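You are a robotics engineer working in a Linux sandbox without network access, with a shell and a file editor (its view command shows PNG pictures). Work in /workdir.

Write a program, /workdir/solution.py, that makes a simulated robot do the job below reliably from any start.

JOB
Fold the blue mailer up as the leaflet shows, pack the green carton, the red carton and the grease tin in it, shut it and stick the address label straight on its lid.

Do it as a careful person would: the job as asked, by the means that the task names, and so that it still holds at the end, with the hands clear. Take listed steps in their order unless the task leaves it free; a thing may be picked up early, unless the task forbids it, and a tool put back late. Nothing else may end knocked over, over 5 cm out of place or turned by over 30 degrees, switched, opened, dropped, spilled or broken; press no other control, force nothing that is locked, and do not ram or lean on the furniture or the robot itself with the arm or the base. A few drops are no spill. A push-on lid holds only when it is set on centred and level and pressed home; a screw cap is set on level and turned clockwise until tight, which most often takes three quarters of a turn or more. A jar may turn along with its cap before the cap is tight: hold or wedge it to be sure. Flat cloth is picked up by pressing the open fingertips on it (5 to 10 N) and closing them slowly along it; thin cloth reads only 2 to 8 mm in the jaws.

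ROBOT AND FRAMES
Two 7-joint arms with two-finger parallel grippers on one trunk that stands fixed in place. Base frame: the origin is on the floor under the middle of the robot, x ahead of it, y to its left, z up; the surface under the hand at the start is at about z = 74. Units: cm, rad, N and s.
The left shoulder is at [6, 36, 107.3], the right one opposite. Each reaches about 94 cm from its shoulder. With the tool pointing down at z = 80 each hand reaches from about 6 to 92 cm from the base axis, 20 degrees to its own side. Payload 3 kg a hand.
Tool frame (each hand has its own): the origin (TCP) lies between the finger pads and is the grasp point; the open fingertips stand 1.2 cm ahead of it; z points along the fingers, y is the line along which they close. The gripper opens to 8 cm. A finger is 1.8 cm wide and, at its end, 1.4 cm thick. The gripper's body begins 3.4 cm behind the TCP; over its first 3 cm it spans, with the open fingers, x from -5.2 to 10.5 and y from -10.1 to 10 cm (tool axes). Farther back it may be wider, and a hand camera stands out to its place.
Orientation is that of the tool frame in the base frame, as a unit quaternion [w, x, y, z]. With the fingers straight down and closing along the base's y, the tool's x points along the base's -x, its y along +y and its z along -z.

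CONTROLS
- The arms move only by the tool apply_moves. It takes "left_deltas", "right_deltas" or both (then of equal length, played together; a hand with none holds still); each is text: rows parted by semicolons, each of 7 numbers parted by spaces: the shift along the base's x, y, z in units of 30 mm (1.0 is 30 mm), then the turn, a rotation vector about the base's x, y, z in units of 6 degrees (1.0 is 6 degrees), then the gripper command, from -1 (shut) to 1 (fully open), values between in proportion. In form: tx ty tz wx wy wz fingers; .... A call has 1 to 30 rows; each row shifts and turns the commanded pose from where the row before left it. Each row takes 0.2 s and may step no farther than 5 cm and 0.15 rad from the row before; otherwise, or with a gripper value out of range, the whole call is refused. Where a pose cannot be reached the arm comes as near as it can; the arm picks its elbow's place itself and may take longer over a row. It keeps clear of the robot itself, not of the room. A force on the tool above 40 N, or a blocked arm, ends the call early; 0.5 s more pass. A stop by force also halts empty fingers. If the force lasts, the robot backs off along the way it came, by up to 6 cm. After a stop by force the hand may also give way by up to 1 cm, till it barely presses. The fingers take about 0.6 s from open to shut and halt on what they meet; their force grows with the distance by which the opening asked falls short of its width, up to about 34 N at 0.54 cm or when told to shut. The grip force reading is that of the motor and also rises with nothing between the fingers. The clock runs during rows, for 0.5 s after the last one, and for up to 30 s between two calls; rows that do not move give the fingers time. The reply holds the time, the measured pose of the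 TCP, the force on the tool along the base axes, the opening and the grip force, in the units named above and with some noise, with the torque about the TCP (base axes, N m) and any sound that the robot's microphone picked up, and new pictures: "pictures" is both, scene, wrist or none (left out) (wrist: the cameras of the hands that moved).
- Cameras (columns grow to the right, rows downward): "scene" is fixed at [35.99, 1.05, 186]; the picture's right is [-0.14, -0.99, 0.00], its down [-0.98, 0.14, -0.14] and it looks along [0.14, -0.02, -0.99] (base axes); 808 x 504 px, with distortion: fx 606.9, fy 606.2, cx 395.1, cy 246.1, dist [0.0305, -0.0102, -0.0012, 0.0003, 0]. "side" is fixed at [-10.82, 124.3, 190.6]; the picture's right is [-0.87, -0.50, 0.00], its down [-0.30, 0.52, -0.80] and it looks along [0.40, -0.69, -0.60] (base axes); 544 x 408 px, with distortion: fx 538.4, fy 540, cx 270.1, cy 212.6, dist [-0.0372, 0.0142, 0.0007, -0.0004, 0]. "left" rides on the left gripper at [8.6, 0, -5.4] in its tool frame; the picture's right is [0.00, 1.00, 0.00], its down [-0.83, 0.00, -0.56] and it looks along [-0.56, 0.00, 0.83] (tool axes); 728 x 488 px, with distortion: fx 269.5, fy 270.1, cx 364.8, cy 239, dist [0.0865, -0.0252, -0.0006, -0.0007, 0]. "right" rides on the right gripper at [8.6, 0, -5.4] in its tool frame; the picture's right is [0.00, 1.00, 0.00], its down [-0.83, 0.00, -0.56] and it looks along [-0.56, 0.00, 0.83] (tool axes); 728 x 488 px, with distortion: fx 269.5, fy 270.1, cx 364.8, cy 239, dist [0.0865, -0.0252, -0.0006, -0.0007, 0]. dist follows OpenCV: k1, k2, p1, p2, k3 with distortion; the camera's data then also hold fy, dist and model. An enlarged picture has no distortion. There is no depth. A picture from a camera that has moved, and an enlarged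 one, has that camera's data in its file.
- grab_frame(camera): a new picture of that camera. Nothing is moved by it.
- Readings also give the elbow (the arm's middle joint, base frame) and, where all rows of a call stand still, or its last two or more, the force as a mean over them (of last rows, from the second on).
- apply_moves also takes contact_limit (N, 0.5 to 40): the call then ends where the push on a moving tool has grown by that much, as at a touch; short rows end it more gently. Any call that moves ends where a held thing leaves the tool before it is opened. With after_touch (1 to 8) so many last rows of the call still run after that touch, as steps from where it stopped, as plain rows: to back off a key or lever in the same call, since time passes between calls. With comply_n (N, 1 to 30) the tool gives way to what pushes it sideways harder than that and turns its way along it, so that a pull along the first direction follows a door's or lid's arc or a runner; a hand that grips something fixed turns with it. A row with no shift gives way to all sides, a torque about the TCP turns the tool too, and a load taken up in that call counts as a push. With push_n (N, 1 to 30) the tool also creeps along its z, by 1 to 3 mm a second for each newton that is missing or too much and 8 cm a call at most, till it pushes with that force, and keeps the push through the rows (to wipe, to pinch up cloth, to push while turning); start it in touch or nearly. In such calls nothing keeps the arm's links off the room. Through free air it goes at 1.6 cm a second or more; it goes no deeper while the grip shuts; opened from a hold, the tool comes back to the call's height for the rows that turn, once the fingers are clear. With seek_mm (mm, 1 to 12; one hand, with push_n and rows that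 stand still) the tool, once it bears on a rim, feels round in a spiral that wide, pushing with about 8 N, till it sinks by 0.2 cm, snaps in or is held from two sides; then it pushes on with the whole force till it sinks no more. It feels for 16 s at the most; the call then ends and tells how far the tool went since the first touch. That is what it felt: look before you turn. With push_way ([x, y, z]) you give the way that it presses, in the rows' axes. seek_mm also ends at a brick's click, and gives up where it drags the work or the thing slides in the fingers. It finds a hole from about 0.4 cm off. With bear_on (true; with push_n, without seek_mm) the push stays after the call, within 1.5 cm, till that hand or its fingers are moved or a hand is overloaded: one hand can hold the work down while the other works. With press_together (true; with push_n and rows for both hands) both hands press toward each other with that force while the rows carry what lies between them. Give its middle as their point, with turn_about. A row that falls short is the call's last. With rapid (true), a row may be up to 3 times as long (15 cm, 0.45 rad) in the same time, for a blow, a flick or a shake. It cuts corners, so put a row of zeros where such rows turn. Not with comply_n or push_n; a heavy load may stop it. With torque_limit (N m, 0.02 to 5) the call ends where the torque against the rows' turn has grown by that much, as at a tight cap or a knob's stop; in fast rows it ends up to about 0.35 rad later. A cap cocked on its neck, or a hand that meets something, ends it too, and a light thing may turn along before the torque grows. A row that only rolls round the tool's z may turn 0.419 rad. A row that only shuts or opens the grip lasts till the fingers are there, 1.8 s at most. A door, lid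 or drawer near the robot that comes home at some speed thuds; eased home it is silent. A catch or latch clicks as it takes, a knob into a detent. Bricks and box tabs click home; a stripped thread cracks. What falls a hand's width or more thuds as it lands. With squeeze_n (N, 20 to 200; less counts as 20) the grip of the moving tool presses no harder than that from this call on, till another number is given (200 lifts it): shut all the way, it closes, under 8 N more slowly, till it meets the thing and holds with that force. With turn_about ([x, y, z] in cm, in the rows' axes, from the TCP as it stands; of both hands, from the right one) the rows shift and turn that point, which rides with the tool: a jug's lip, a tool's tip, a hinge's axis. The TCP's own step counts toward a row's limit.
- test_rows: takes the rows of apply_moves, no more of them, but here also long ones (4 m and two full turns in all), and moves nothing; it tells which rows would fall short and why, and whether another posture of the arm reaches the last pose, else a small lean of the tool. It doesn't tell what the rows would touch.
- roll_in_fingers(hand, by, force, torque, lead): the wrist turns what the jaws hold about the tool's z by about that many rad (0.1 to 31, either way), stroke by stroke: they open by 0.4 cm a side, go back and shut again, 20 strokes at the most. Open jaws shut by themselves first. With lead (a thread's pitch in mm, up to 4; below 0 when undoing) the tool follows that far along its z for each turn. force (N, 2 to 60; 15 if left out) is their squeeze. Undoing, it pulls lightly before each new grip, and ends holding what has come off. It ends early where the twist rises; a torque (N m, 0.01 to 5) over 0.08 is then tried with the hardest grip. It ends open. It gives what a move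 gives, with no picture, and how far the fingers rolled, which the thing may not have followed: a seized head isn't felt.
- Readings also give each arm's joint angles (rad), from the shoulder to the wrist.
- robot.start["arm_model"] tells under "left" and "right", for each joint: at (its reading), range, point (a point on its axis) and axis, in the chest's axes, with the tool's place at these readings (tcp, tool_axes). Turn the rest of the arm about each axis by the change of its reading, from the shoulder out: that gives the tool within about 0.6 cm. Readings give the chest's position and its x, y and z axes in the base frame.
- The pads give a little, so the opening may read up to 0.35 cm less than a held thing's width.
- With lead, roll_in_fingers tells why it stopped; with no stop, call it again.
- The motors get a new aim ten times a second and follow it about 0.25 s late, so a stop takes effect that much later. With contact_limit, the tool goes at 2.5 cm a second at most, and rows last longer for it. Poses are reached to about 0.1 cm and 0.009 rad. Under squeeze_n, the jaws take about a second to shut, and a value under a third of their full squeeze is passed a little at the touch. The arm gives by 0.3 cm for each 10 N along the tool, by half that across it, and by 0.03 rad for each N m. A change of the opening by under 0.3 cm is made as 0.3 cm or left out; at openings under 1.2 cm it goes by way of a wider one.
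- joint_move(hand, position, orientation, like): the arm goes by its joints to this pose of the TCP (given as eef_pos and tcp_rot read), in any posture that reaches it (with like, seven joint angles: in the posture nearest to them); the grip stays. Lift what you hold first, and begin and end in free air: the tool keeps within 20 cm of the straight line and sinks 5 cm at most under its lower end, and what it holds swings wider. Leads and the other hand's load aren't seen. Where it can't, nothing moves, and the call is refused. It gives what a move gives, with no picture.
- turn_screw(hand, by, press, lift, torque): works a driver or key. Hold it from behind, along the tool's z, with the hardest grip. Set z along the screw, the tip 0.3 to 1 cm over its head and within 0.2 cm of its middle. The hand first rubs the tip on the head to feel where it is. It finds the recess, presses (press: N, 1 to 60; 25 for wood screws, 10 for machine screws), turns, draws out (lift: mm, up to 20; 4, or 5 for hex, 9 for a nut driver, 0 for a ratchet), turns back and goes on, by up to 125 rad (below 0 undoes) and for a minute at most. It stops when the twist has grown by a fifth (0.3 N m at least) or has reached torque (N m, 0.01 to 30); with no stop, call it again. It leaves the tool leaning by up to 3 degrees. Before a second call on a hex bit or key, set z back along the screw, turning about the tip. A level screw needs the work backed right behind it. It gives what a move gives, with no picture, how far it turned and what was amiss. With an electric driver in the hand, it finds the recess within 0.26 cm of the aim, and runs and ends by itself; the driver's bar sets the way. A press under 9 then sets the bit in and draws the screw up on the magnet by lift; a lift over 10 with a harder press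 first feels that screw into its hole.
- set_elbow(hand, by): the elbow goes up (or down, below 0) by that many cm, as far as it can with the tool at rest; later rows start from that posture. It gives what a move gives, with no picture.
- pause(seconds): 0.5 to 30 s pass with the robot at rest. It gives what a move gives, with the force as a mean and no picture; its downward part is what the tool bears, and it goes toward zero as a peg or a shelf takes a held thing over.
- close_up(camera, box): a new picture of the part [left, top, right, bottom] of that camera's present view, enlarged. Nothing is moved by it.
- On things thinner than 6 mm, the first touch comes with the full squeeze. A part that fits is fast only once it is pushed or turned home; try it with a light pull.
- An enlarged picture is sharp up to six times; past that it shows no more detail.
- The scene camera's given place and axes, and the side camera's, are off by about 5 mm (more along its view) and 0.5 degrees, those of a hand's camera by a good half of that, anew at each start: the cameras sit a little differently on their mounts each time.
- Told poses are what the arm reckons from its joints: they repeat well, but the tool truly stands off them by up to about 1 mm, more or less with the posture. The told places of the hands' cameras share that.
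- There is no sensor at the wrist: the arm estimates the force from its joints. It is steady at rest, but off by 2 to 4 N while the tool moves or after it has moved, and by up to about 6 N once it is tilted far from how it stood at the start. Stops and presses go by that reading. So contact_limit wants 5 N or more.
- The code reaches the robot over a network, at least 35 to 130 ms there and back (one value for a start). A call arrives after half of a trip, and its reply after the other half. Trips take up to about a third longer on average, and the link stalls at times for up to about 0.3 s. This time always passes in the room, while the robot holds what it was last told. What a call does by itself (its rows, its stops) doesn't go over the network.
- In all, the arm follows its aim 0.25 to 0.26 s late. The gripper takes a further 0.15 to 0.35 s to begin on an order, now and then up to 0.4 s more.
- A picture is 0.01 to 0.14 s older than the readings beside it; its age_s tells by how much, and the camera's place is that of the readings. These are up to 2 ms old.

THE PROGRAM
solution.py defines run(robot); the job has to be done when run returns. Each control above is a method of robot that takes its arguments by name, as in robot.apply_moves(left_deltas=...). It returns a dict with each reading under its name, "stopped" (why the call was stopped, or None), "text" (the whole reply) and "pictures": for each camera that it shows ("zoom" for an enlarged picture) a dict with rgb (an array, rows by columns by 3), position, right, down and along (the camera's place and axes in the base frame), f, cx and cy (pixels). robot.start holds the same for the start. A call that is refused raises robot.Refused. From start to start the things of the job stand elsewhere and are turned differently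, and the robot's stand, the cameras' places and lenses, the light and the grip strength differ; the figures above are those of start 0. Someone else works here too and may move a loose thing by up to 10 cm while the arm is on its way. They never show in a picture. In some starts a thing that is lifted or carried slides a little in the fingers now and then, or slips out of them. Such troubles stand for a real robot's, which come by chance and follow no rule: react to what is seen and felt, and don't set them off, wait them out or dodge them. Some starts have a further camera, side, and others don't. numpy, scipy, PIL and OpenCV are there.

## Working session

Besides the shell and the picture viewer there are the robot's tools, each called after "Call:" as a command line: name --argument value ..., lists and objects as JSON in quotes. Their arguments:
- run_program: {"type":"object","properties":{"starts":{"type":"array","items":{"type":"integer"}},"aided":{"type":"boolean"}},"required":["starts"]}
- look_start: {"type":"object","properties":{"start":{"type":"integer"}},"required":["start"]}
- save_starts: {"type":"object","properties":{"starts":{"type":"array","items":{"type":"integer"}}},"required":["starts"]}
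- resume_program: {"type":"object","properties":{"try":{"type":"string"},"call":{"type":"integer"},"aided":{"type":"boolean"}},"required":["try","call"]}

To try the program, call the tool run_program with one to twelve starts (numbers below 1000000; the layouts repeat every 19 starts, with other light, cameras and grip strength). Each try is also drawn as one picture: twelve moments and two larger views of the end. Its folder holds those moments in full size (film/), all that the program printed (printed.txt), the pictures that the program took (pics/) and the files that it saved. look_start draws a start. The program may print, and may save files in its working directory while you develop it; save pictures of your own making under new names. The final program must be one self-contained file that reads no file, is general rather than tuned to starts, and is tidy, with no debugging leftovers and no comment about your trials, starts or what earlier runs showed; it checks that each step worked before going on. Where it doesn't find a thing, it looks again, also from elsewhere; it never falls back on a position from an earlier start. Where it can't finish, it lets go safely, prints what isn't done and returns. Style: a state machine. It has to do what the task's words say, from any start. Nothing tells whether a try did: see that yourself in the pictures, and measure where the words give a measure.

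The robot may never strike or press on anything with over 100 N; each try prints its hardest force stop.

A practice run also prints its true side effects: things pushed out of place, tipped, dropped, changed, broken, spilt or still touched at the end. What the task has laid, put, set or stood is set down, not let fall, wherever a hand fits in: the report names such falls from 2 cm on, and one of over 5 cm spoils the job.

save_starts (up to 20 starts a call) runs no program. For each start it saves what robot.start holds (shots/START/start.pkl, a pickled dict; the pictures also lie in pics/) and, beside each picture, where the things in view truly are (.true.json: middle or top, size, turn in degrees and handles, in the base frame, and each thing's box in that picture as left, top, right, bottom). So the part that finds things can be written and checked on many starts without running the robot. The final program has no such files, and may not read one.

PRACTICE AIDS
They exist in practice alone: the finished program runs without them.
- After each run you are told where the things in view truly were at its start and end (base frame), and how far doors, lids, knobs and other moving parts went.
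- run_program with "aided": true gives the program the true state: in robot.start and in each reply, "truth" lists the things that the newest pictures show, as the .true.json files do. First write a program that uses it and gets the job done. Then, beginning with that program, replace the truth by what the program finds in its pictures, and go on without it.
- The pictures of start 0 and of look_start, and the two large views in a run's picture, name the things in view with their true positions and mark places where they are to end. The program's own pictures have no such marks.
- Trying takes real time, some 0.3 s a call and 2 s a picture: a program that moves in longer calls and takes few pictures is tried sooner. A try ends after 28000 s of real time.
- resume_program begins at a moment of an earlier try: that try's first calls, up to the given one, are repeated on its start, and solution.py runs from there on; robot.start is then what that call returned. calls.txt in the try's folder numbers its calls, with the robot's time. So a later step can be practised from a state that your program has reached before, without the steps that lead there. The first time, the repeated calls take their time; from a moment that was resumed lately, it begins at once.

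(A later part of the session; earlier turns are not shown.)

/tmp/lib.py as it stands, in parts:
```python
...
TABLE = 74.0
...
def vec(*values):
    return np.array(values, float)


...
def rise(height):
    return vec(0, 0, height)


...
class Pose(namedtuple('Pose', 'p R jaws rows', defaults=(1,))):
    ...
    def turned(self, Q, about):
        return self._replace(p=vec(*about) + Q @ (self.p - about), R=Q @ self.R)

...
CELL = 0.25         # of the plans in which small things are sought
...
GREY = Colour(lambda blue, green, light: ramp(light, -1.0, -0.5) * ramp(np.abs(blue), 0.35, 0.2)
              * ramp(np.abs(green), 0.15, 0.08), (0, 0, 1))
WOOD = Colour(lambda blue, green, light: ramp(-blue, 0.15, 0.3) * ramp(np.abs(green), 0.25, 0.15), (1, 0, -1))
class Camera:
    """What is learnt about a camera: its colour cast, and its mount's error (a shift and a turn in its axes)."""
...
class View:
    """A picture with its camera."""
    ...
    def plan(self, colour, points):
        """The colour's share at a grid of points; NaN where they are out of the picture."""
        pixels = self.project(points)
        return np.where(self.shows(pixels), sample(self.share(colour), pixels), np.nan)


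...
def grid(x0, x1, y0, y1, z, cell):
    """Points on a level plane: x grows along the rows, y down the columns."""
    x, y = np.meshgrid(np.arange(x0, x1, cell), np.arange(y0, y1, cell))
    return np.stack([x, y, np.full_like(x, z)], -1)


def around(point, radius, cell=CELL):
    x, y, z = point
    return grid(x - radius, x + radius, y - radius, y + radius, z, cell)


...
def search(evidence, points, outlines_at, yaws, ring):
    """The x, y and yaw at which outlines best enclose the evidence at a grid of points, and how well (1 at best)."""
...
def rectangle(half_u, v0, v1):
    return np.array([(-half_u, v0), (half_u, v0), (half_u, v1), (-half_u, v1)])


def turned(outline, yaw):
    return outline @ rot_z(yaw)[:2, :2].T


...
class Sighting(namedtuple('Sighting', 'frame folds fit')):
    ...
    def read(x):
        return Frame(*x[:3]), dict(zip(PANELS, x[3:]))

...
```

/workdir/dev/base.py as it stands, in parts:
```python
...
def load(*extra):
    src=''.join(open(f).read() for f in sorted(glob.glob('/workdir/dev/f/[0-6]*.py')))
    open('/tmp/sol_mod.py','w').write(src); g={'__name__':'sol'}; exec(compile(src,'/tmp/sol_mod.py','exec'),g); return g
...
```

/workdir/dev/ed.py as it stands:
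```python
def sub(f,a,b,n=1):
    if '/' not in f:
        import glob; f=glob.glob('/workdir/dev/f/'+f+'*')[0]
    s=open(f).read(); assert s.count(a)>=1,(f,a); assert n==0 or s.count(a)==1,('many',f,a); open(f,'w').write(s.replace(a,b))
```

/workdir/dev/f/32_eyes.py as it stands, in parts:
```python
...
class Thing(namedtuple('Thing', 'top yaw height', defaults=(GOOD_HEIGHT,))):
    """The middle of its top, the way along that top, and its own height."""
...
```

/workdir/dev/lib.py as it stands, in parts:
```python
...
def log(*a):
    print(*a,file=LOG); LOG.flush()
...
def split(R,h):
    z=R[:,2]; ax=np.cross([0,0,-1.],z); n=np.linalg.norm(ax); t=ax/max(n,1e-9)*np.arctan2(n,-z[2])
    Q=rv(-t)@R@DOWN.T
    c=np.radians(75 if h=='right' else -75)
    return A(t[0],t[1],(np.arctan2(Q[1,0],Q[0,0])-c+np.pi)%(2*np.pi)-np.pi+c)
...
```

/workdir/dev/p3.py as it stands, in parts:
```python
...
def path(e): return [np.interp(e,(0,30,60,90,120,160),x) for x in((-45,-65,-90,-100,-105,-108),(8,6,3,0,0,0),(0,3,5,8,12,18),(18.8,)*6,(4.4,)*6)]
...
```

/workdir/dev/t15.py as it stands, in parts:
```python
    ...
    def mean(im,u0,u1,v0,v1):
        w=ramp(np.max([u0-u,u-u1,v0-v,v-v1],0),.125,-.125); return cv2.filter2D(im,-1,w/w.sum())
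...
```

```bash
cd /workdir; sed -n 296,445p dev/f/60_job.py; diff <(cat dev/f/[0-6]*.py) dev/final8.py
```

```text
        self.lock_side(frame)
        if first:
            self.go(frame, aid=tips_at((-20, 8, 21), tool(180), 0))
        self.stand_back()
        return 'side_wall'

    def fold_ears(self, frame):
        back_ear, front_ear = (f'{END[frame.side]} {name}' for name in ('back ear', 'front ear'))
        back = self.folds['back']
        if self.folds[back_ear] < 68:
            start, last = on_back_ear(0, back, 3, gap=1.2), on_back_ear(72, back)
            self.go(frame, [start.shifted(7, 0, 12, rows=1), start.shifted(4, 0, 2, rows=1), start])
            self.go(frame, [on_back_ear(ear, back) for ear in (0, 20, 35, 50, 65, 90, 110, 125, 140, 146)])
            self.folds[back_ear] = 81.0
            self.arms.wait(5)
            self.go(frame, [on_back_ear(110, back), on_back_ear(90, back), last, last.shifted(1, -4, 8, R=tool(-90))])
        if self.folds[front_ear] < 65:
            start, last = on_front_ear(-12, 3, gap=0.8), on_front_ear(65)
            self.go(frame, [start.shifted(dz=7, rows=1), start]
                    + [on_front_ear(ear) for ear in (-12, 0, 20, 40, 60, 80, 100, 120, 140)])
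            self.folds[front_ear] = 78.0
            self.arms.wait(5)
            self.go(frame, [on_front_ear(110), on_front_ear(85), last, last.shifted(1, 0, 12)])
        self.look(*['back'] * (frame.side < 0), back_ear, front_ear)
        if min(self.folds[back_ear], self.folds[front_ear]) < 55:
            raise Trouble('an ear is not folded in')

    def get_under_side(self, frame, grip):
        """Lifts the mailer till a finger gets under the side flap, and sets it down again."""
        def lifted(share, rows=2):
            up = max(share, 0)
            tilt = rot_x(12 * up * first) @ rot_y(-4 * up)
            return grip.turned(tilt, grip.p).shifted(dz=(7 if first else 4.6) * share, rows=rows)

        first = frame.side < 0
        self.go(frame, under_side(28).shifted(dz=12), [lifted(0.3, 3), lifted(1, 5)])
        self.go(frame, [under_side(26), under_side(23.5, 5)])
        self.go(frame, [under_side(u, 3) for u in (23.3, 22.9, 22.4, 22.0)],
                [lifted(share) for share in (0.6, 0.3, 0.1, -0.02)])

    def prop_back_wall(self, frame):
        start = behind_far_wing(self.folds['back'] - 8, 2, gap=2)
        self.go(frame, aid=[start.shifted(-7, -12, 6), start.shifted(-7, 0, 2), start]
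                + [behind_far_wing(back) for back in (70, 80, 88, 90)])

    def lock_side(self, frame):
        """Shuts the jaws that stand astride the wall, and rocks them till both tabs are home."""
        self.go(frame, astride_side(10, 3.2, 0, 0, 1.6))
        if self.arms.opening(frame.work) > 3.0:
            self.go(frame, [astride_side(10.5, 3.2, 0, 8, 5, rows=8), astride_side(11, 12, 0, 8, 5, rows=6)])
            raise Trouble('the inner wall props the jaws open')
        for roll in (3, 5, 7, 9):
            self.go(frame, astride_side(10, 3.2, roll, 0, 1.0))
            if self.arms.opening(frame.work) < 1.0:
                break
        self.go(frame, [astride_side(10, 3.2, -roll, 0, (0.92 + 2.2 * sin(roll)) / cos(roll))
                        for roll in (0, 5, 10, 15)])
        self.squeezes += 1
        self.go(frame, astride_side(10, 3.2, -15, 3.2, 1.5))
        self.go(frame, [tips_at((9.5, 0, 4.5), tool(-90), 4.5, 3), tips_at((10, -1, 9.3), tool(-90), 4.5),
                        tips_at((17, -3, 11), tool(-90), 4.5), tips_at((23, -6, 20), tool(-70), 4.5)])

    # -------- states: packing

    def centre(self):
        self.tick_off('fold the mailer')
        return 'centre' if self.move_box(self.bench.place_for('packing', 1), 2.5) else 'pick'

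    def move_box(self, goal, tolerance):
        """Carries the open box to the goal, if it is farther from it than that."""
        if self.mailer.offset_from(goal) < tolerance:
            return False
        self.expect('lid')
        frame, grip, leave = self.anchor(goal.side)
        self.carry(frame, grip, goal, 1.5)
        self.go(goal, aid=leave)
        self.stand_back()
        return True

    def next_good(self):
        return next((name for name in SLOTS if f'pack the {name}' in self.to_do), None)

    def pick(self):
        """Finds the next of the goods and, unless it lies in the mailer, gets it ready to be taken up."""
        name = self.next_good()
        if not name:
            return 'wing'
        self.expect('lid')
        good = self.good = self.eyes.seek(GOODS[name], self.places[name])
        if good:
            self.places[name] = good.spot()
        inside = self.is_at_mailer(self.places[name])
        if not inside and self.move_box(self.bench.room_for(self.places[name]), 2.5):
            return 'pick'
        if good and good.stands() and self.topple(name, good, inside):
            return 'pick'
        if inside:
            self.tick_off(f'pack the {name}')
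            return 'pick'
        if not good:
            raise Trouble(f'the {name} is not seen')
        return 'take_up'

    def topple(self, name, good, inside):
        """Lays down a thing that has fallen on its edge, by a fingertip on its top; tells if it did stand."""
        def on_top(thing):
            return tips_at((*thing.top[:2], TABLE + thing.height - 0.3), tool(180, 15 * inside), 0)

        self.arms.move({'left': [on_top(good).shifted(-4, 0, 14)]}, **FAST)
        good = self.eyes.find(GOODS[name], good.spot(), ['left']) or good
        stood = good.stands()
        if stood:
            across = rot_z(good.yaw)[:, 1]
            way = (min if inside else max)(across, -across, key=lambda way: self.room_at(good.top + 3 * way))
            self.arms.move({'left': [on_top(good).shifted(dz=7), on_top(good).shifted(dz=2.2)]})
            stood = self.arms.touch_down('left', on_top(good), 0.1, 5) > 0.01
            end = self.arms.aim['left'].shifted(*(0.55 * good.height * way), rows=10)
            self.arms.move({'left': [end, end.shifted(dz=3), end.shifted(-4, 0, 14)]})
        self.stand_back()
        return stood

    def take_up(self):
        """Grips the thing that was found across its width, and lifts it."""
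        name = self.next_good()
        pose = self.hover_over(name, self.good)
        self.arms.move({'left': [pose.shifted(dz=6), pose.shifted(dz=3.5)]})
        if self.arms.touch_down('left', pose, 0.4, 10) > 0.5:               # it may lie on another one
            pose = pose.shifted(dz=GOOD_HEIGHT)
        self.arms.move({'left': [pose, pose.using(4.3, 5)]})
        self.arms.confirm_hold('left', name, 4.55, 5.3)
        self.arms.move({'left': [pose.shifted(dz=2, jaws=4.3, rows=3), pose.shifted(dz=9, jaws=4.3)]})
        return 'place'

    def hover_over(self, name, good):
        """Comes down over the thing till it is twice seen in the same place, and gives the pose to grip it in."""
        slot, yaw = SLOTS[name], -20.0
        for height in (14, 6, 6, 6, 6, None):
            top = vec(*good.top[:2], self.bench.height_at(good.top) + GOOD_HEIGHT)
            if name == 'grease tin':                            # leaning away, the hand reaches nearer
                self.lean = np.interp(top[0], (27, 42), (18, 0))
                R = tool(0, self.lean)
            else:
                self.lean, yaw = 0.0, wrap(good.yaw, np.clip(yaw - 90, -130, -95), 180)
                R = rot_z(yaw) @ DOWN
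            pose = tips_at(top - rise(slot.depth) + R[:, 0] * slot.off_centre, R, 6.2)
            if height is None:
                break
            if height == 6 and np.linalg.norm((pose.shifted(dz=6).p - self.arms.aim['left'].p)) < 0.6:
                return pose
            self.arms.move({'left': [pose.shifted(dz=height)]}, **FAST)
834c834
<     Upside down it is a plain grey disc; standing on its rim, it is from above a short strip amid bare wood.
---
>     Upside down it is a plain grey disc.
853,860c853
<         return thing or self.BOTTOM.find(views, points) or self.find_on_rim(views[0], points)
< 
<     def find_on_rim(self, overhead, points):
<         points = points * (1, 1, 0) + rise(TABLE + 4)
<         evidence = 1 - np.nan_to_num(overhead.plan(WOOD, points))
<         (x, y, yaw), score = search(evidence, points, lambda yaw: [turned(rectangle(2.4, -0.8, 0.8), yaw)],
<                                     range(0, 180, 10), 1.5)
<         return Thing(vec(x, y, TABLE + 5), yaw, 5.0) if score > 0.65 else None
---
>         return thing or self.BOTTOM.find(views, points)
1455,1459d1447
<     def room_at(self, point, crowd=()):
<         """How far the point keeps from the table's edge, the mailer's middle and the points of the crowd."""
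<         return min(point[0] - self.bench.edge + 5,
<                    *(np.linalg.norm((point - other)[:2]) for other in (self.mailer.origin, *crowd)))
< 
1761c1749
<         """Lays down a thing that has fallen on its edge, by a fingertip on its top; tells if it did stand."""
---
>         """Lays down a carton that has fallen on its edge, by a fingertip on its top; tells if it did stand."""
1766,1767c1754,1755
<         good = self.eyes.find(GOODS[name], good.spot(), ['left']) or good
<         stood = good.stands()
---
>         good = self.eyes.find(GOODS[name], good.spot(), ['left'])
>         stood = bool(good and good.stands())
1769,1770c1757,1758
<             across = rot_z(good.yaw)[:, 1]
<             way = (min if inside else max)(across, -across, key=lambda way: self.room_at(good.top + 3 * way))
---
>             way = rot_z(good.yaw)[:, 1]
>             way *= np.sign(way @ (self.mailer.origin - good.top)) * (1 if inside else -1)
1814a1803,1805
>         def room_at(point):
>             return min(point[0] - self.bench.edge + 5, *(np.linalg.norm((point - other)[:2]) for other in crowd))
> 
1820,1821c1811,1812
<         crowd = [other.top for other in seen.values() if other]
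<         if not good or good.stands() or self.is_at_mailer(good.top) or self.room_at(good.top, crowd) > 10:
---
>         crowd = [other.top for other in seen.values() if other] + [self.mailer.origin]
>         if not good or self.is_at_mailer(good.top) or room_at(good.top) > 10:
1823,1824c1814
<         way = max((3 * rot_z(angle)[:, 0] for angle in range(0, 360, 20)),
<                   key=lambda way: self.room_at(good.top + way, crowd))
---
>         way = max((3 * rot_z(angle)[:, 0] for angle in range(0, 360, 20)), key=lambda way: room_at(good.top + way))
```

```bash
cd /workdir; cat dev/res.py; cat dev/f/92_res.py; ls runs/170_start104 runs/170_start104/pics | head -120; grep -n "state\|STATE" runs/170_start104/log.txt | tail -40
```

```text
# usage: res.py RUN CALL [custom.py] [STOP=state] : builds a dev solution that resumes the job
import sys, json, subprocess, re
run, call = sys.argv[1], int(sys.argv[2])
custom = next((a for a in sys.argv[3:] if a.endswith('.py')), None)
stop = next((a[5:] for a in sys.argv[3:] if a.startswith('STOP=')), None)
first = next((a[6:] for a in sys.argv[3:] if a.startswith('STATE=')), None)
L = open(f'/workdir/{run}/log.txt').read().split('\n')
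cal = next(l for l in L if l.startswith('CAL'))[4:]
i = cal.index('} [') + 1
st = [json.loads(l[6:]) for l in L if l.startswith('STATE')]
st = [s for s in st if s['call'] <= call][-1]
code = f'''
_CAMS, _B, _S = json.loads({cal[:i]!r}), json.loads({cal[i:]!r}), json.loads({json.dumps(st)!r})
STOP = {stop!r}
def _survey(self):
    e = self.eyes
    for n, c in _CAMS.items(): e.cameras[n].cast, e.cameras[n].mount = c[0], vec(*c[1:])
    e.overhead = e.view('scene'); e.table = grid(_B[0] - 4, _B[1], -62, 66, 0, 0.25)
    self.bench = Bench(_B[0], _B[1], Frame(*_B[2]), Thing(vec(*_B[3]), _B[4]))
    self.mailer = Frame(*_S['mailer'])
    for k in 'folds hoped to_do side squeezes lean interrupted'.split(): setattr(self, k, _S[k])
    self.arms.clicks = _S.get('clicks', 0)
    self.places = {{k: vec(*v) for k, v in _S['places'].items()}}
    self.arms.held = {{k: Hold(*v) for k, v in _S['held'].items()}}
    for h in HANDS:
        if self.arms.opening(h) < .4: self.arms.aim[h] = self.arms.aim[h].using(0)
        elif h in self.arms.held: self.arms.aim[h] = self.arms.aim[h].using(4.3)
    log('CAL', json.dumps(_CAMS), json.dumps(_B))
    if 'custom' in globals():
        r = custom(self)
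        if not r: raise Halt
        return r
    return {first or st['state']!r}
Job.survey = _survey
_init = Arms.__init__
def _i(self, robot):
    robot.start.update(robot.pause(seconds=0.5)); _init(self, robot)
Arms.__init__ = _i
def snap(job, name, cams=('scene', 'left', 'right'), r=16):
    from PIL import Image
    for c in cams:
        v = job.eyes.close_view(job.mailer.to_base((0, 0, 5)), r) if c == 'scene' else job.eyes.view(c) if c != 'side' else View(job.arms.call('grab_frame', camera='side')['pictures']['side'], Camera())
        Image.fromarray(v.rgb.astype('uint8')).save(f'{{name}}_{{c}}.png')
'''
if custom: code += open(custom).read()
open('/workdir/dev/f/92_res.py', 'w').write(code)
subprocess.run(['/workdir/dev/mk.sh', '90_dev.py', '91_truth.py', '92_res.py'])
print(st['state'], st['call'], st['mailer'])

_CAMS, _B, _S = json.loads('{"scene": [0.061961841583251964, 0.135, -0.088, 0.244, -0.052, -0.118, 0.41], "left": [0.01615257263183595, 0.044, 0.053, -0.555, 0.21, -0.073, 0.191], "right": [-0.009658622741699208, 0.097, 0.283, -0.09, 0.077, -0.219, -0.059]}'), json.loads(' [29.999999999999936, 81.0, [47.0, 35.0, 92.0], [47.037570056942336, -31.20202283217033, 81.57468035166391], -101.1785277485327]'), json.loads('{"state": "side_wall", "call": 16, "mailer": [59.21, 17.59, -95.85], "folds": {"floor": 0.0, "front": 89.4943322115861, "back": 89.52545593640939, "lid": 0.5685891023938746, "tuck": 0.0, "right outer": 49.218903156476244, "right top": 53.905145022968874, "right inner": 59.284487144902585, "right front ear": 89.67535190746399, "right back ear": 89.50779438628672, "right wing": 0.0, "left outer": 89.6, "left top": 92.5, "left inner": 87.0, "left front ear": 89.5, "left back ear": 89.5, "left wing": 0.0}, "hoped": {"right outer": 89.6, "right top":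 92.5, "right inner": 87.0, "right front ear": 89.5, "right back ear": 89.5, "front": 89.5, "back": 89.5, "lid": 1.233236703374264}, "to_do": ["fold the mailer", "pack the green carton", "pack the red carton", "pack the grease tin", "shut the lid", "stick the label"], "side": 1, "clicks": 0, "squeezes": 0, "lean": 0.0, "interrupted": "side_wall", "held": {}, "places": {"green carton": [47.0, 35.0, 76.4], "red carton": [47.0, 35.0, 76.4], "grease tin": [47.0, 35.0, 76.4]}}')
STOP = 'pick'
def _survey(self):
    e = self.eyes
    for n, c in _CAMS.items(): e.cameras[n].cast, e.cameras[n].mount = c[0], vec(*c[1:])
    e.overhead = e.view('scene'); e.table = grid(_B[0] - 4, _B[1], -62, 66, 0, 0.25)
    self.bench = Bench(_B[0], _B[1], Frame(*_B[2]), Thing(vec(*_B[3]), _B[4]))
    self.mailer = Frame(*_S['mailer'])
    for k in 'folds hoped to_do side squeezes lean interrupted'.split(): setattr(self, k, _S[k])
    self.arms.clicks = _S.get('clicks', 0)
    self.places = {k: vec(*v) for k, v in _S['places'].items()}
    self.arms.held = {k: Hold(*v) for k, v in _S['held'].items()}
    for h in HANDS:
        if self.arms.opening(h) < .4: self.arms.aim[h] = self.arms.aim[h].using(0)
        elif h in self.arms.held: self.arms.aim[h] = self.arms.aim[h].using(4.3)
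    log('CAL', json.dumps(_CAMS), json.dumps(_B))
    if 'custom' in globals():
        r = custom(self)
        if not r: raise Halt
        return r
    return 'side_wall'
Job.survey = _survey
_init = Arms.__init__
def _i(self, robot):
    robot.start.update(robot.pause(seconds=0.5)); _init(self, robot)
Arms.__init__ = _i
def snap(job, name, cams=('scene', 'left', 'right'), r=16):
    from PIL import Image
    for c in cams:
        v = job.eyes.close_view(job.mailer.to_base((0, 0, 5)), r) if c == 'scene' else job.eyes.view(c) if c != 'side' else View(job.arms.call('grab_frame', camera='side')['pictures']['side'], Camera())
        Image.fromarray(v.rgb.astype('uint8')).save(f'{name}_{c}.png')
runs/170_start104:
calls.txt
film
film.png
log.txt
looks.jsonl
pics
printed.txt
rows.jsonl
solution.py

runs/170_start104/pics:
000_left.json
000_left.png
000_right.json
000_right.png
000_scene.json
000_scene.png
000_side.json
000_side.png
002_scene.json
002_scene.png
003_left.json
003_left.png
004_right.json
004_right.png
006_left.json
006_left.png
007_right.json
007_right.png
010_zoom.json
010_zoom.png
012_zoom.json
012_zoom.png
013_left.json
013_left.png
014_right.json
014_right.png
020_zoom.json
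020_zoom.png
021_left.json
021_left.png
022_right.json
022_right.png
025_zoom.json
025_zoom.png
026_left.json
026_left.png
027_right.json
027_right.png
032_zoom.json
032_zoom.png
033_left.json
033_left.png
034_right.json
034_right.png
037_zoom.json
037_zoom.png
038_left.json
038_left.png
039_right.json
039_right.png
051_zoom.json
051_zoom.png
052_left.json
052_left.png
053_right.json
053_right.png
056_zoom.json
056_zoom.png
057_left.json
057_left.png
058_right.json
058_right.png
070_zoom.json
070_zoom.png
071_left.json
071_left.png
072_right.json
072_right.png
074_zoom.json
074_zoom.png
075_left.json
075_left.png
076_right.json
076_right.png
106_zoom.json
106_zoom.png
107_left.json
107_left.png
108_right.json
108_right.png
110_zoom.json
110_zoom.png
111_left.json
111_left.png
112_right.json
112_right.png
119_zoom.json
119_zoom.png
120_left.json
120_left.png
121_right.json
121_right.png
131_zoom.json
131_zoom.png
132_left.json
132_left.png
133_right.json
133_right.png
160_zoom.json
160_zoom.png
161_left.json
161_left.png
162_right.json
162_right.png
165_zoom.json
165_zoom.png
166_left.json
166_left.png
221:STATE {"state": "pick", "call": 221, "mailer": [56.96, 0.19, -89.83], "folds": {"floor": 0.0, "front": 89.5, "back": 89.5, "lid": -0.372726938630162, "tuck": 0.0, "right outer": 89.6, "right top": 92.5, "right inner": 87.0, "right front ear": 89.5, "right back ear": 89.5, "right wing": 0.0, "left outer": 89.6, "left top": 92.5, "left inner": 87.0, "left front ear": 89.5, "left back ear": 89.5, "left wing": 0.0}, "hoped": {"lid": -0.5579337936349552}, "to_do": ["pack the green carton", "pack the red carton", "pack the grease tin", "shut the lid", "stick the label"], "side": -1, "clicks": 0, "squeezes": 0, "lean": 0.0, "interrupted": "place", "held": {}, "places": {"green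 carton": [56.94769004005896, -2.6974707857595703, 76.2], "red carton": [47.0, 35.0, 76.4], "grease tin": [47.0, 35.0, 76.4]}}
224:STATE {"state": "pick", "call": 224, "mailer": [56.96, 0.19, -89.83], "folds": {"floor": 0.0, "front": 89.5, "back": 89.5, "lid": -0.372726938630162, "tuck": 0.0, "right outer": 89.6, "right top": 92.5, "right inner": 87.0, "right front ear": 89.5, "right back ear": 89.5, "right wing": 0.0, "left outer": 89.6, "left top": 92.5, "left inner": 87.0, "left front ear": 89.5, "left back ear": 89.5, "left wing": 0.0}, "hoped": {"lid": -0.372726938630162}, "to_do": ["pack the red carton", "pack the grease tin", "shut the lid", "stick the label"], "side": -1, "clicks": 0, "squeezes": 0, "lean": 0.0, "interrupted": "place", "held": {}, "places": {"green carton": [57.82259253125715, -2.606234889231372, 76.24652967516323], "red carton": [47.0, 35.0, 76.4], "grease tin": [47.0, 35.0, 76.4]}}
227:STATE {"state": "take_up", "call": 227, "mailer": [56.96, 0.19, -89.83], "folds": {"floor": 0.0, "front": 89.5, "back": 89.5, "lid": -0.372726938630162, "tuck": 0.0, "right outer": 89.6, "right top": 92.5, "right inner": 87.0, "right front ear": 89.5, "right back ear": 89.5, "right wing": 0.0, "left outer": 89.6, "left top": 92.5, "left inner": 87.0, "left front ear": 89.5, "left back ear": 89.5, "left wing": 0.0}, "hoped": {"lid": -0.372726938630162}, "to_do": ["pack the red carton", "pack the grease tin", "shut the lid", "stick the label"], "side": -1, "clicks": 0, "squeezes": 0, "lean": 0.0, "interrupted": "place", "held": {}, "places": {"green carton": [57.82259253125715, -2.606234889231372, 76.24652967516323], "red carton": [47.51778763433628, 34.575890841777266, 76.75815992025643], "grease tin": [47.0, 35.0, 76.4]}}
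237:STATE {"state": "place", "call": 237, "mailer": [56.96, 0.19, -89.83], "folds": {"floor": 0.0, "front": 89.5, "back": 89.5, "lid": -0.372726938630162, "tuck": 0.0, "right outer": 89.6, "right top": 92.5, "right inner": 87.0, "right front ear": 89.5, "right back ear": 89.5, "right wing": 0.0, "left outer": 89.6, "left top": 92.5, "left inner": 87.0, "left front ear": 89.5, "left back ear": 89.5, "left wing": 0.0}, "hoped": {"lid": -0.372726938630162}, "to_do": ["pack the red carton", "pack the grease tin", "shut the lid", "stick the label"], "side": -1, "clicks": 0, "squeezes": 0, "lean": 0.0, "interrupted": "place", "held": {"left": ["red carton", 4.55]}, "places": {"green carton": [57.82259253125715, -2.606234889231372, 76.24652967516323], "red carton": [47.558520224712865, 34.55994390160298, 76.68024833594232], "grease tin": [47.0, 35.0, 76.4]}}
247:STATE {"state": "pick", "call": 249, "mailer": [57.01, 0.19, -89.96], "folds": {"floor": 0.0, "front": 89.5, "back": 89.5, "lid": -0.6760162394699, "tuck": 0.0, "right outer": 89.6, "right top": 92.5, "right inner": 87.0, "right front ear": 89.5, "right back ear": 89.5, "right wing": 0.0, "left outer": 89.6, "left top": 92.5, "left inner": 87.0, "left front ear": 89.5, "left back ear": 89.5, "left wing": 0.0}, "hoped": {"lid": -0.372726938630162}, "to_do": ["pack the red carton", "pack the grease tin", "shut the lid", "stick the label"], "side": -1, "clicks": 0, "squeezes": 0, "lean": 0.0, "interrupted": "place", "held": {}, "places": {"green carton": [57.82259253125715, -2.606234889231372, 76.24652967516323], "red carton": [56.88255998720007, 3.064880025599872, 76.2], "grease tin": [47.0, 35.0, 76.4]}}
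250:STATE {"state": "pick", "call": 252, "mailer": [57.01, 0.19, -89.96], "folds": {"floor": 0.0, "front": 89.5, "back": 89.5, "lid": -0.6760162394699, "tuck": 0.0, "right outer": 89.6, "right top": 92.5, "right inner": 87.0, "right front ear": 89.5, "right back ear": 89.5, "right wing": 0.0, "left outer": 89.6, "left top": 92.5, "left inner": 87.0, "left front ear": 89.5, "left back ear": 89.5, "left wing": 0.0}, "hoped": {"lid": -0.6760162394699}, "to_do": ["pack the grease tin", "shut the lid", "stick the label"], "side": -1, "clicks": 0, "squeezes": 0, "lean": 0.0, "interrupted": "place", "held": {}, "places": {"green carton": [57.82259253125715, -2.606234889231372, 76.24652967516323], "red carton": [57.74200660327122, 5.690022254645226, 77.27302604560731], "grease tin": [47.0, 35.0, 76.4]}}
253:STATE {"state": "take_up", "call": 255, "mailer": [57.01, 0.19, -89.96], "folds": {"floor": 0.0, "front": 89.5, "back": 89.5, "lid": -0.6760162394699, "tuck": 0.0, "right outer": 89.6, "right top": 92.5, "right inner": 87.0, "right front ear": 89.5, "right back ear": 89.5, "right wing": 0.0, "left outer": 89.6, "left top": 92.5, "left inner": 87.0, "left front ear": 89.5, "left back ear": 89.5, "left wing": 0.0}, "hoped": {"lid": -0.6760162394699}, "to_do": ["pack the grease tin", "shut the lid", "stick the label"], "side": -1, "clicks": 0, "squeezes": 0, "lean": 0.0, "interrupted": "place", "held": {}, "places": {"green carton": [57.82259253125715, -2.606234889231372, 76.24652967516323], "red carton": [57.74200660327122, 5.690022254645226, 77.27302604560731], "grease tin": [40.0, 33.75, 76.4]}}
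263:STATE {"state": "place", "call": 265, "mailer": [57.01, 0.19, -89.96], "folds": {"floor": 0.0, "front": 89.5, "back": 89.5, "lid": -0.6760162394699, "tuck": 0.0, "right outer": 89.6, "right top": 92.5, "right inner": 87.0, "right front ear": 89.5, "right back ear": 89.5, "right wing": 0.0, "left outer": 89.6, "left top": 92.5, "left inner": 87.0, "left front ear": 89.5, "left back ear": 89.5, "left wing": 0.0}, "hoped": {"lid": -0.6760162394699}, "to_do": ["pack the grease tin", "shut the lid", "stick the label"], "side": -1, "clicks": 0, "squeezes": 0, "lean": 2.700000000000001, "interrupted": "place", "held": {"left": ["grease tin", 4.55]}, "places": {"green carton": [57.82259253125715, -2.606234889231372, 76.24652967516323], "red carton": [57.74200660327122, 5.690022254645226, 77.27302604560731], "grease tin": [39.75, 33.75, 76.39999999999999]}}
267:STATE {"state": "recover", "call": 266, "mailer": [57.01, 0.19, -89.96], "folds": {"floor": 0.0, "front": 89.5, "back": 89.5, "lid": -0.6760162394699, "tuck": 0.0, "right outer": 89.6, "right top": 92.5, "right inner": 87.0, "right front ear": 89.5, "right back ear": 89.5, "right wing": 0.0, "left outer": 89.6, "left top": 92.5, "left inner": 87.0, "left front ear": 89.5, "left back ear": 89.5, "left wing": 0.0}, "hoped": {"lid": -0.6760162394699}, "to_do": ["pack the grease tin", "shut the lid", "stick the label"], "side": -1, "clicks": 0, "squeezes": 0, "lean": 2.700000000000001, "interrupted": "place", "held": {}, "places": {"green carton": [57.82259253125715, -2.606234889231372, 76.24652967516323], "red carton": [57.74200660327122, 5.690022254645226, 77.27302604560731], "grease tin": [46.135749906214826, 26.296235388270603, 76.2]}}
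275:STATE {"state": "place", "call": 274, "mailer": [56.98, 0.14, -89.87], "folds": {"floor": 0.0, "front": 89.5, "back": 89.5, "lid": -0.4904038531086267, "tuck": 0.0, "right outer": 89.6, "right top": 92.5, "right inner": 87.0, "right front ear": 89.5, "right back ear": 89.5, "right wing": 0.0, "left outer": 89.6, "left top": 92.5, "left inner": 87.0, "left front ear": 89.5, "left back ear": 89.5, "left wing": 0.0}, "hoped": {"lid": -0.6760162394699}, "to_do": ["pack the grease tin", "shut the lid", "stick the label"], "side": -1, "clicks": 0, "squeezes": 0, "lean": 2.700000000000001, "interrupted": "place", "held": {}, "places": {"green carton": [57.82259253125715, -2.606234889231372, 76.24652967516323], "red carton": [57.74200660327122, 5.690022254645226, 77.27302604560731], "grease tin": [46.135749906214826, 26.296235388270603, 76.2]}}
< truncated lines 211-224 >
...ailer": [57.0, 0.17, -89.85], "folds": {"floor": 0.0, "front": 89.5, "back": 89.5, "lid": -0.7847879127893701, "tuck": 0.0, "right outer": 89.6, "right top": 92.5, "right inner": 87.0, "right front ear": 89.5, "right back ear": 89.5, "right wing": 0.0, "left outer": 89.6, "left top": 92.5, "left inner": 87.0, "left front ear": 89.5, "left back ear": 89.5, "left wing": 0.0}, "hoped": {"lid": -0.7847879127893701}, "to_do": ["pack the grease tin", "shut the lid", "stick the label"], "side": -1, "clicks": 0, "squeezes": 0, "lean": 2.700000000000001, "interrupted": "pick", "held": {}, "places": {"green carton": [57.82259253125715, -2.606234889231372, 76.24652967516323], "red carton": [57.74200660327122, 5.690022254645226, 77.27302604560731], "grease tin": [46.135749906214826, 26.296235388270603, 76.2]}}
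452:STATE {"state": "pick", "call": 456, "mailer": [56.99, 0.14, -89.89], "folds": {"floor": 0.0, "front": 89.5, "back": 89.5, "lid": -0.3199434340447751, "tuck": 0.0, "right outer": 89.6, "right top": 92.5, "right inner": 87.0, "right front ear": 89.5, "right back ear": 89.5, "right wing": 0.0, "left outer": 89.6, "left top": 92.5, "left inner": 87.0, "left front ear": 89.5, "left back ear": 89.5, "left wing": 0.0}, "hoped": {"lid": -0.7847879127893701}, "to_do": ["pack the grease tin", "shut the lid", "stick the label"], "side": -1, "clicks": 0, "squeezes": 0, "lean": 2.700000000000001, "interrupted": "pick", "held": {}, "places": {"green carton": [57.82259253125715, -2.606234889231372, 76.24652967516323], "red carton": [57.74200660327122, 5.690022254645226, 77.27302604560731], "grease tin": [46.135749906214826, 26.296235388270603, 76.2]}}
472:STATE {"state": "recover", "call": 477, "mailer": [56.99, 0.14, -89.89], "folds": {"floor": 0.0, "front": 89.5, "back": 89.5, "lid": -0.3199434340447751, "tuck": 0.0, "right outer": 89.6, "right top": 92.5, "right inner": 87.0, "right front ear": 89.5, "right back ear": 89.5, "right wing": 0.0, "left outer": 89.6, "left top": 92.5, "left inner": 87.0, "left front ear": 89.5, "left back ear": 89.5, "left wing": 0.0}, "hoped": {"lid": -0.3199434340447751}, "to_do": ["pack the grease tin", "shut the lid", "stick the label"], "side": -1, "clicks": 0, "squeezes": 0, "lean": 2.700000000000001, "interrupted": "pick", "held": {}, "places": {"green carton": [57.82259253125715, -2.606234889231372, 76.24652967516323], "red carton": [57.74200660327122, 5.690022254645226, 77.27302604560731], "grease tin": [46.135749906214826, 26.296235388270603, 76.2]}}
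477:STATE {"state": "pick", "call": 482, "mailer": [57.0, 0.22, -89.81], "folds": {"floor": 0.0, "front": 89.5, "back": 89.5, "lid": -0.5750900697749556, "tuck": 0.0, "right outer": 89.6, "right top": 92.5, "right inner": 87.0, "right front ear": 89.5, "right back ear": 89.5, "right wing": 0.0, "left outer": 89.6, "left top": 92.5, "left inner": 87.0, "left front ear": 89.5, "left back ear": 89.5, "left wing": 0.0}, "hoped": {"lid": -0.3199434340447751}, "to_do": ["pack the grease tin", "shut the lid", "stick the label"], "side": -1, "clicks": 0, "squeezes": 0, "lean": 2.700000000000001, "interrupted": "pick", "held": {}, "places": {"green carton": [57.82259253125715, -2.606234889231372, 76.24652967516323], "red carton": [57.74200660327122, 5.690022254645226, 77.27302604560731], "grease tin": [46.135749906214826, 26.296235388270603, 76.2]}}
497:STATE {"state": "recover", "call": 503, "mailer": [57.0, 0.22, -89.81], "folds": {"floor": 0.0, "front": 89.5, "back": 89.5, "lid": -0.5750900697749556, "tuck": 0.0, "right outer": 89.6, "right top": 92.5, "right inner": 87.0, "right front ear": 89.5, "right back ear": 89.5, "right wing": 0.0, "left outer": 89.6, "left top": 92.5, "left inner": 87.0, "left front ear": 89.5, "left back ear": 89.5, "left wing": 0.0}, "hoped": {"lid": -0.5750900697749556}, "to_do": ["pack the grease tin", "shut the lid", "stick the label"], "side": -1, "clicks": 0, "squeezes": 0, "lean": 2.700000000000001, "interrupted": "pick", "held": {}, "places": {"green carton": [57.82259253125715, -2.606234889231372, 76.24652967516323], "red carton": [57.74200660327122, 5.690022254645226, 77.27302604560731], "grease tin": [46.135749906214826, 26.296235388270603, 76.2]}}
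502:STATE {"state": "pick", "call": 508, "mailer": [56.99, 0.21, -89.88], "folds": {"floor": 0.0, "front": 89.5, "back": 89.5, "lid": -0.5742934978138003, "tuck": 0.0, "right outer": 89.6, "right top": 92.5, "right inner": 87.0, "right front ear": 89.5, "right back ear": 89.5, "right wing": 0.0, "left outer": 89.6, "left top": 92.5, "left inner": 87.0, "left front ear": 89.5, "left back ear": 89.5, "left wing": 0.0}, "hoped": {"lid": -0.5750900697749556}, "to_do": ["pack the grease tin", "shut the lid", "stick the label"], "side": -1, "clicks": 0, "squeezes": 0, "lean": 2.700000000000001, "interrupted": "pick", "held": {}, "places": {"green carton": [57.82259253125715, -2.606234889231372, 76.24652967516323], "red carton": [57.74200660327122, 5.690022254645226, 77.27302604560731], "grease tin": [46.135749906214826, 26.296235388270603, 76.2]}}
522:STATE {"state": "recover", "call": 529, "mailer": [56.99, 0.21, -89.88], "folds": {"floor": 0.0, "front": 89.5, "back": 89.5, "lid": -0.5742934978138003, "tuck": 0.0, "right outer": 89.6, "right top": 92.5, "right inner": 87.0, "right front ear": 89.5, "right back ear": 89.5, "right wing": 0.0, "left outer": 89.6, "left top": 92.5, "left inner": 87.0, "left front ear": 89.5, "left back ear": 89.5, "left wing": 0.0}, "hoped": {"lid": -0.5742934978138003}, "to_do": ["pack the grease tin", "shut the lid", "stick the label"], "side": -1, "clicks": 0, "squeezes": 0, "lean": 2.700000000000001, "interrupted": "pick", "held": {}, "places": {"green carton": [57.82259253125715, -2.606234889231372, 76.24652967516323], "red carton": [57.74200660327122, 5.690022254645226, 77.27302604560731], "grease tin": [46.135749906214826, 26.296235388270603, 76.2]}}
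527:STATE {"state": "pick", "call": 534, "mailer": [57.01, 0.15, -89.88], "folds": {"floor": 0.0, "front": 89.5, "back": 89.5, "lid": -0.7373456580557297, "tuck": 0.0, "right outer": 89.6, "right top": 92.5, "right inner": 87.0, "right front ear": 89.5, "right back ear": 89.5, "right wing": 0.0, "left outer": 89.6, "left top": 92.5, "left inner": 87.0, "left front ear": 89.5, "left back ear": 89.5, "left wing": 0.0}, "hoped": {"lid": -0.5742934978138003}, "to_do": ["pack the grease tin", "shut the lid", "stick the label"], "side": -1, "clicks": 0, "squeezes": 0, "lean": 2.700000000000001, "interrupted": "pick", "held": {}, "places": {"green carton": [57.82259253125715, -2.606234889231372, 76.24652967516323], "red carton": [57.74200660327122, 5.690022254645226, 77.27302604560731], "grease tin": [46.135749906214826, 26.296235388270603, 76.2]}}
548:STATE {"state": "take_up", "call": 556, "mailer": [57.01, 0.15, -89.88], "folds": {"floor": 0.0, "front": 89.5, "back": 89.5, "lid": -0.7373456580557297, "tuck": 0.0, "right outer": 89.6, "right top": 92.5, "right inner": 87.0, "right front ear": 89.5, "right back ear": 89.5, "right wing": 0.0, "left outer": 89.6, "left top": 92.5, "left inner": 87.0, "left front ear": 89.5, "left back ear": 89.5, "left wing": 0.0}, "hoped": {"lid": -0.7373456580557297}, "to_do": ["pack the grease tin", "shut the lid", "stick the label"], "side": -1, "clicks": 0, "squeezes": 0, "lean": 2.700000000000001, "interrupted": "pick", "held": {}, "places": {"green carton": [57.82259253125715, -2.606234889231372, 76.24652967516323], "red carton": [57.74200660327122, 5.690022254645226, 77.27302604560731], "grease tin": [30.733504115710446, 32.76621739675014, 76.08728950778276]}}
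557:STATE {"state": "recover", "call": 562, "mailer": [57.01, 0.15, -89.88], "folds": {"floor": 0.0, "front": 89.5, "back": 89.5, "lid": -0.7373456580557297, "tuck": 0.0, "right outer": 89.6, "right top": 92.5, "right inner": 87.0, "right front ear": 89.5, "right back ear": 89.5, "right wing": 0.0, "left outer": 89.6, "left top": 92.5, "left inner": 87.0, "left front ear": 89.5, "left back ear": 89.5, "left wing": 0.0}, "hoped": {"lid": -0.7373456580557297}, "to_do": ["pack the grease tin", "shut the lid", "stick the label"], "side": -1, "clicks": 0, "squeezes": 0, "lean": 13.519795061147466, "interrupted": "make_room", "held": {}, "places": {"green carton": [57.82259253125715, -2.606234889231372, 76.24652967516323], "red carton": [57.74200660327122, 5.690022254645226, 77.27302604560731], "grease tin": [30.733504115710446, 32.76621739675014, 76.08728950778276]}}
565:STATE {"state": "make_room", "call": 570, "mailer": [57.02, 0.21, -89.93], "folds": {"floor": 0.0, "front": 89.5, "back": 89.5, "lid": -0.8116430706674764, "tuck": 0.0, "right outer": 89.6, "right top": 92.5, "right inner": 87.0, "right front ear": 89.5, "right back ear": 89.5, "right wing": 0.0, "left outer": 89.6, "left top": 92.5, "left inner": 87.0, "left front ear": 89.5, "left back ear": 89.5, "left wing": 0.0}, "hoped": {"lid": -0.7373456580557297}, "to_do": ["pack the grease tin", "shut the lid", "stick the label"], "side": -1, "clicks": 0, "squeezes": 0, "lean": 13.519795061147466, "interrupted": "make_room", "held": {}, "places": {"green carton": [57.82259253125715, -2.606234889231372, 76.24652967516323], "red carton": [57.74200660327122, 5.690022254645226, 77.27302604560731], "grease tin": [30.733504115710446, 32.76621739675014, 76.08728950778276]}}
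571:STATE {"state": "pick", "call": 579, "mailer": [57.02, 0.21, -89.93], "folds": {"floor": 0.0, "front": 89.5, "back": 89.5, "lid": -0.8116430706674764, "tuck": 0.0, "right outer": 89.6, "right top": 92.5, "right inner": 87.0, "right front ear": 89.5, "right back ear": 89.5, "right wing": 0.0, "left outer": 89.6, "left top": 92.5, "left inner": 87.0, "left front ear": 89.5, "left back ear": 89.5, "left wing": 0.0}, "hoped": {"lid": -0.7373456580557297}, "to_do": ["pack the grease tin", "shut the lid", "stick the label"], "side": -1, "clicks": 0, "squeezes": 0, "lean": 13.519795061147466, "interrupted": "make_room", "held": {}, "places": {"green carton": [57.82259253125715, -2.606234889231372, 76.24652967516323], "red carton": [57.74200660327122, 5.690022254645226, 77.27302604560731], "grease tin": [30.733504115710446, 32.76621739675014, 76.08728950778276]}}
591:STATE {"state": "recover", "call": 600, "mailer": [57.02, 0.21, -89.93], "folds": {"floor": 0.0, "front": 89.5, "back": 89.5, "lid": -0.8116430706674764, "tuck": 0.0, "right outer": 89.6, "right top": 92.5, "right inner": 87.0, "right front ear": 89.5, "right back ear": 89.5, "right wing": 0.0, "left outer": 89.6, "left top": 92.5, "left inner": 87.0, "left front ear": 89.5, "left back ear": 89.5, "left wing": 0.0}, "hoped": {"lid": -0.8116430706674764}, "to_do": ["pack the grease tin", "shut the lid", "stick the label"], "side": -1, "clicks": 0, "squeezes": 0, "lean": 13.519795061147466, "interrupted": "pick", "held": {}, "places": {"green carton": [57.82259253125715, -2.606234889231372, 76.24652967516323], "red carton": [57.74200660327122, 5.690022254645226, 77.27302604560731], "grease tin": [30.733504115710446, 32.76621739675014, 76.08728950778276]}}
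596:STATE {"state": "pick", "call": 605, "mailer": [56.95, 0.14, -89.85], "folds": {"floor": 0.0, "front": 89.5, "back": 89.5, "lid": -0.23811522431336968, "tuck": 0.0, "right outer": 89.6, "right top": 92.5, "right inner": 87.0, "right front ear": 89.5, "right back ear": 89.5, "right wing": 0.0, "left outer": 89.6, "left top": 92.5, "left inner": 87.0, "left front ear": 89.5, "left back ear": 89.5, "left wing": 0.0}, "hoped": {"lid": -0.8116430706674764}, "to_do": ["pack the grease tin", "shut the lid", "stick the label"], "side": -1, "clicks": 0, "squeezes": 0, "lean": 13.519795061147466, "interrupted": "pick", "held": {}, "places": {"green carton": [57.82259253125715, -2.606234889231372, 76.24652967516323], "red carton": [57.74200660327122, 5.690022254645226, 77.27302604560731], "grease tin": [30.733504115710446, 32.76621739675014, 76.08728950778276]}}
616:STATE {"state": "recover", "call": 626, "mailer": [56.95, 0.14, -89.85], "folds": {"floor": 0.0, "front": 89.5, "back": 89.5, "lid": -0.23811522431336968, "tuck": 0.0, "right outer": 89.6, "right top": 92.5, "right inner": 87.0, "right front ear": 89.5, "right back ear": 89.5, "right wing": 0.0, "left outer": 89.6, "left top": 92.5, "left inner": 87.0, "left front ear": 89.5, "left back ear": 89.5, "left wing": 0.0}, "hoped": {"lid": -0.23811522431336968}, "to_do": ["pack the grease tin", "shut the lid", "stick the label"], "side": -1, "clicks": 0, "squeezes": 0, "lean": 13.519795061147466, "interrupted": "pick", "held": {}, "places": {"green carton": [57.82259253125715, -2.606234889231372, 76.24652967516323], "red carton": [57.74200660327122, 5.690022254645226, 77.27302604560731], "grease tin": [30.733504115710446, 32.76621739675014, 76.08728950778276]}}
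621:STATE {"state": "pick", "call": 631, "mailer": [56.99, 0.2, -89.86], "folds": {"floor": 0.0, "front": 89.5, "back": 89.5, "lid": -0.6232647197745474, "tuck": 0.0, "right outer": 89.6, "right top": 92.5, "right inner": 87.0, "right front ear": 89.5, "right back ear": 89.5, "right wing": 0.0, "left outer": 89.6, "left top": 92.5, "left inner": 87.0, "left front ear": 89.5, "left back ear": 89.5, "left wing": 0.0}, "hoped": {"lid": -0.23811522431336968}, "to_do": ["pack the grease tin", "shut the lid", "stick the label"], "side": -1, "clicks": 0, "squeezes": 0, "lean": 13.519795061147466, "interrupted": "pick", "held": {}, "places": {"green carton": [57.82259253125715, -2.606234889231372, 76.24652967516323], "red carton": [57.74200660327122, 5.690022254645226, 77.27302604560731], "grease tin": [30.733504115710446, 32.76621739675014, 76.08728950778276]}}
643:STATE {"state": "recover", "call": 653, "mailer": [56.99, 0.2, -89.86], "folds": {"floor": 0.0, "front": 89.5, "back": 89.5, "lid": -0.6232647197745474, "tuck": 0.0, "right outer": 89.6, "right top": 92.5, "right inner": 87.0, "right front ear": 89.5, "right back ear": 89.5, "right wing": 0.0, "left outer": 89.6, "left top": 92.5, "left inner": 87.0, "left front ear": 89.5, "left back ear": 89.5, "left wing": 0.0}, "hoped": {"lid": -0.6232647197745474}, "to_do": ["pack the grease tin", "shut the lid", "stick the label"], "side": -1, "clicks": 0, "squeezes": 0, "lean": 13.519795061147466, "interrupted": "pick", "held": {}, "places": {"green carton": [57.82259253125715, -2.606234889231372, 76.24652967516323], "red carton": [57.74200660327122, 5.690022254645226, 77.27302604560731], "grease tin": [30.733504115710446, 32.76621739675014, 76.08728950778276]}}
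```

```bash
cd /workdir; cat dev/f/[0-6]*.py > /tmp/lib.py; cat > /tmp/q2.py <<'E'
import sys, json, glob, time; sys.path.insert(0,'/tmp')
import lib
from lib import *
from PIL import Image
np.set_printoptions(precision=2, suppress=True)
def variants(v, table):
    pts = table*(1,1,0)+rise(TABLE+4)
    nw = 1-np.nan_to_num(v.plan(WOOD,pts))
    out=[]
    for ring,hu,hv in ((1.5,2.4,.8),(2.5,2.4,.8),(2.5,2.4,1.0),(3.5,2.4,.8)):
        (x,y,yaw),s = search(nw,pts,lambda yaw:[turned(rectangle(hu,-hv,hv),yaw)],range(0,180,10),ring)
        g=np.nan_to_num(v.plan(GREY,around(vec(x,y,TABLE+4),0.6))).mean()
        out.append((round(float(s),2),round(float(g),2),round(x),round(y)))
    return out
for R in ['/workdir/runs/170_start104']+sorted(glob.glob('/workdir/runs/173_start*')):
    L=open(R+'/log.txt').read().split('\n'); cal=next(l for l in L if l.startswith('CAL'))[4:]; i=cal.index('} [')+1
    C=json.loads(cal[:i]); B=json.loads(cal[i:]); cam=Camera(); c=C['scene']; cam.cast,cam.mount=c[0],vec(*c[1:])
    table=grid(B[0]-4,B[1],-62,66,0,CELL)
    fs=sorted(glob.glob(R+'/pics/*_scene.png'))[:4]+sorted(glob.glob(R+'/pics/*_zoom.png'))[::5]
    res=[]
    for f in fs:
        d=json.load(open(f[:-3]+'json')); d['rgb']=np.array(Image.open(f).convert('RGB')); v=View(d,cam)
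        res.append(variants(v,table))
        if '170' in R and res[-1][0][0]>.6: print('  ',f[-14:],res[-1])
    print(R[-8:], [max(r[k] for r in res) for k in range(4)])
E
python3 /tmp/q2.py
```

```text
   /329_scene.png [(0.74, 1.0, 34, 19), (0.65, 1.0, 34, 19), (0.57, 1.0, 34, 19), (0.57, 1.0, 34, 19)]
   /355_scene.png [(0.75, 1.0, 34, 19), (0.65, 1.0, 34, 19), (0.57, 1.0, 34, 19), (0.57, 1.0, 34, 19)]
   s/614_zoom.png [(0.75, 1.0, 34, 19), (0.63, 1.0, 34, 19), (0.49, 1.0, 34, 19), (0.53, 1.0, 34, 19)]
   s/630_zoom.png [(0.75, 1.0, 34, 19), (0.63, 1.0, 34, 19), (0.49, 1.0, 34, 19), (0.53, 1.0, 34, 19)]
   s/657_zoom.png [(0.75, 1.0, 34, 19), (0.62, 1.0, 34, 19), (0.49, 1.0, 34, 19), (0.53, 1.0, 34, 19)]
   s/683_zoom.png [(0.74, 1.0, 34, 19), (0.61, 1.0, 34, 19), (0.48, 1.0, 34, 19), (0.52, 1.0, 34, 19)]
start104 [(0.75, 1.0, 34, 19), (0.65, 1.0, 34, 19), (0.58, 0.97, 46, 23), (0.63, 0.96, 46, 22)]
start145 [(0.59, 0.86, 69, 58), (0.55, 1.0, 69, 39), (0.57, 1.0, 69, 39), (0.62, 1.0, 69, 39)]
start146 [(0.6, 0.0, 47, -12), (0.7, 0.0, 47, -12), (0.67, 0.0, 47, -12), (0.68, 0.0, 47, -12)]
start147 [(0.56, 0.0, 64, 14), (0.54, 0.97, 63, -14), (0.53, 0.97, 63, -13), (0.5, 0.97, 63, -13)]
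start148 [(0.52, 0.0, 66, 24), (0.56, 0.0, 66, 24), (0.54, 0.0, 66, 24), (0.55, 0.0, 62, 3)]
start149 [(0.59, 0.67, 77, 59), (0.65, 0.28, 56, 18), (0.67, 0.31, 56, 18), (0.7, 0.2, 50, 18)]
start150 [(0.5, 0.0, 69, 18), (0.53, 0.0, 69, 18), (0.53, 0.0, 66, 14), (0.53, 0.0, 66, -14)]
start151 [(0.52, 0.0, 65, 16), (0.54, 0.0, 77, 5), (0.51, 0.0, 77, 5), (0.49, 0.0, 77, 5)]
start152 [(0.61, 0.0, 47, -12), (0.65, 0.0, 47, -12), (0.64, 0.0, 47, -12), (0.57, 0.0, 47, -12)]
start153 [(0.42, 0.0, 65, 12), (0.51, 0.0, 65, 12), (0.52, 0.0, 65, 12), (0.52, 0.0, 65, 12)]
start154 [(0.65, 0.82, 69, 62), (0.62, 0.0, 80, 32), (0.66, 0.0, 80, 32), (0.57, 0.0, 80, 32)]
start155 [(0.41, 0.0, 68, -15), (0.49, 0.0, 68, -15), (0.47, 0.0, 68, -14), (0.48, 0.0, 67, 10)]
start156 [(0.67, 0.79, 72, 62), (0.64, 0.79, 72, 62), (0.57, 0.79, 72, 62), (0.57, 0.79, 72, 62)]
```

```bash
cd /workdir/dev; python3 - <<'E'
from ed import sub
sub('32','''        evidence = 1 - np.nan_to_num(overhead.plan(WOOD, points))
        (x, y, yaw), score = search(evidence, points, lambda yaw: [turned(rectangle(2.4, -0.8, 0.8), yaw)],
                                    range(0, 180, 10), 1.5)
        return Thing(vec(x, y, TABLE + 5), yaw, 5.0) if score > 0.65 else None
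''','''        (x, y, yaw), score = search(1 - np.nan_to_num(overhead.plan(WOOD, points)), points,
                                    lambda yaw: [turned(rectangle(2.4, -0.8, 0.8), yaw)], range(0, 180, 10), 1.5)
        grey = np.nan_to_num(overhead.plan(GREY, around(vec(x, y, TABLE + 4), 0.6))).mean()
        return Thing(vec(x, y, TABLE + 5), yaw, 5.0) if score * grey > 0.63 else None
''')
E
cd /workdir; sed -n 268,282p runs/170_start104/calls.txt | cut -c1-110; python3 dev/res.py runs/170_start104 274 STOP=wing STATE=pick
```

```text
268 499.0 s pause
269 500.7 s apply_moves
270 501.9 s apply_moves
271 503.6 s apply_moves
272 505.4 s apply_moves
273 506.1 s apply_moves
274 506.2 s close_up
275 506.2 s grab_frame
276 506.3 s grab_frame
277 506.9 s close_up
278 507.0 s grab_frame
279 507.0 s grab_frame
280 510.4 s apply_moves
281 510.5 s close_up
282 510.6 s grab_frame
pick 274 [56.98, 0.14, -89.87]
```

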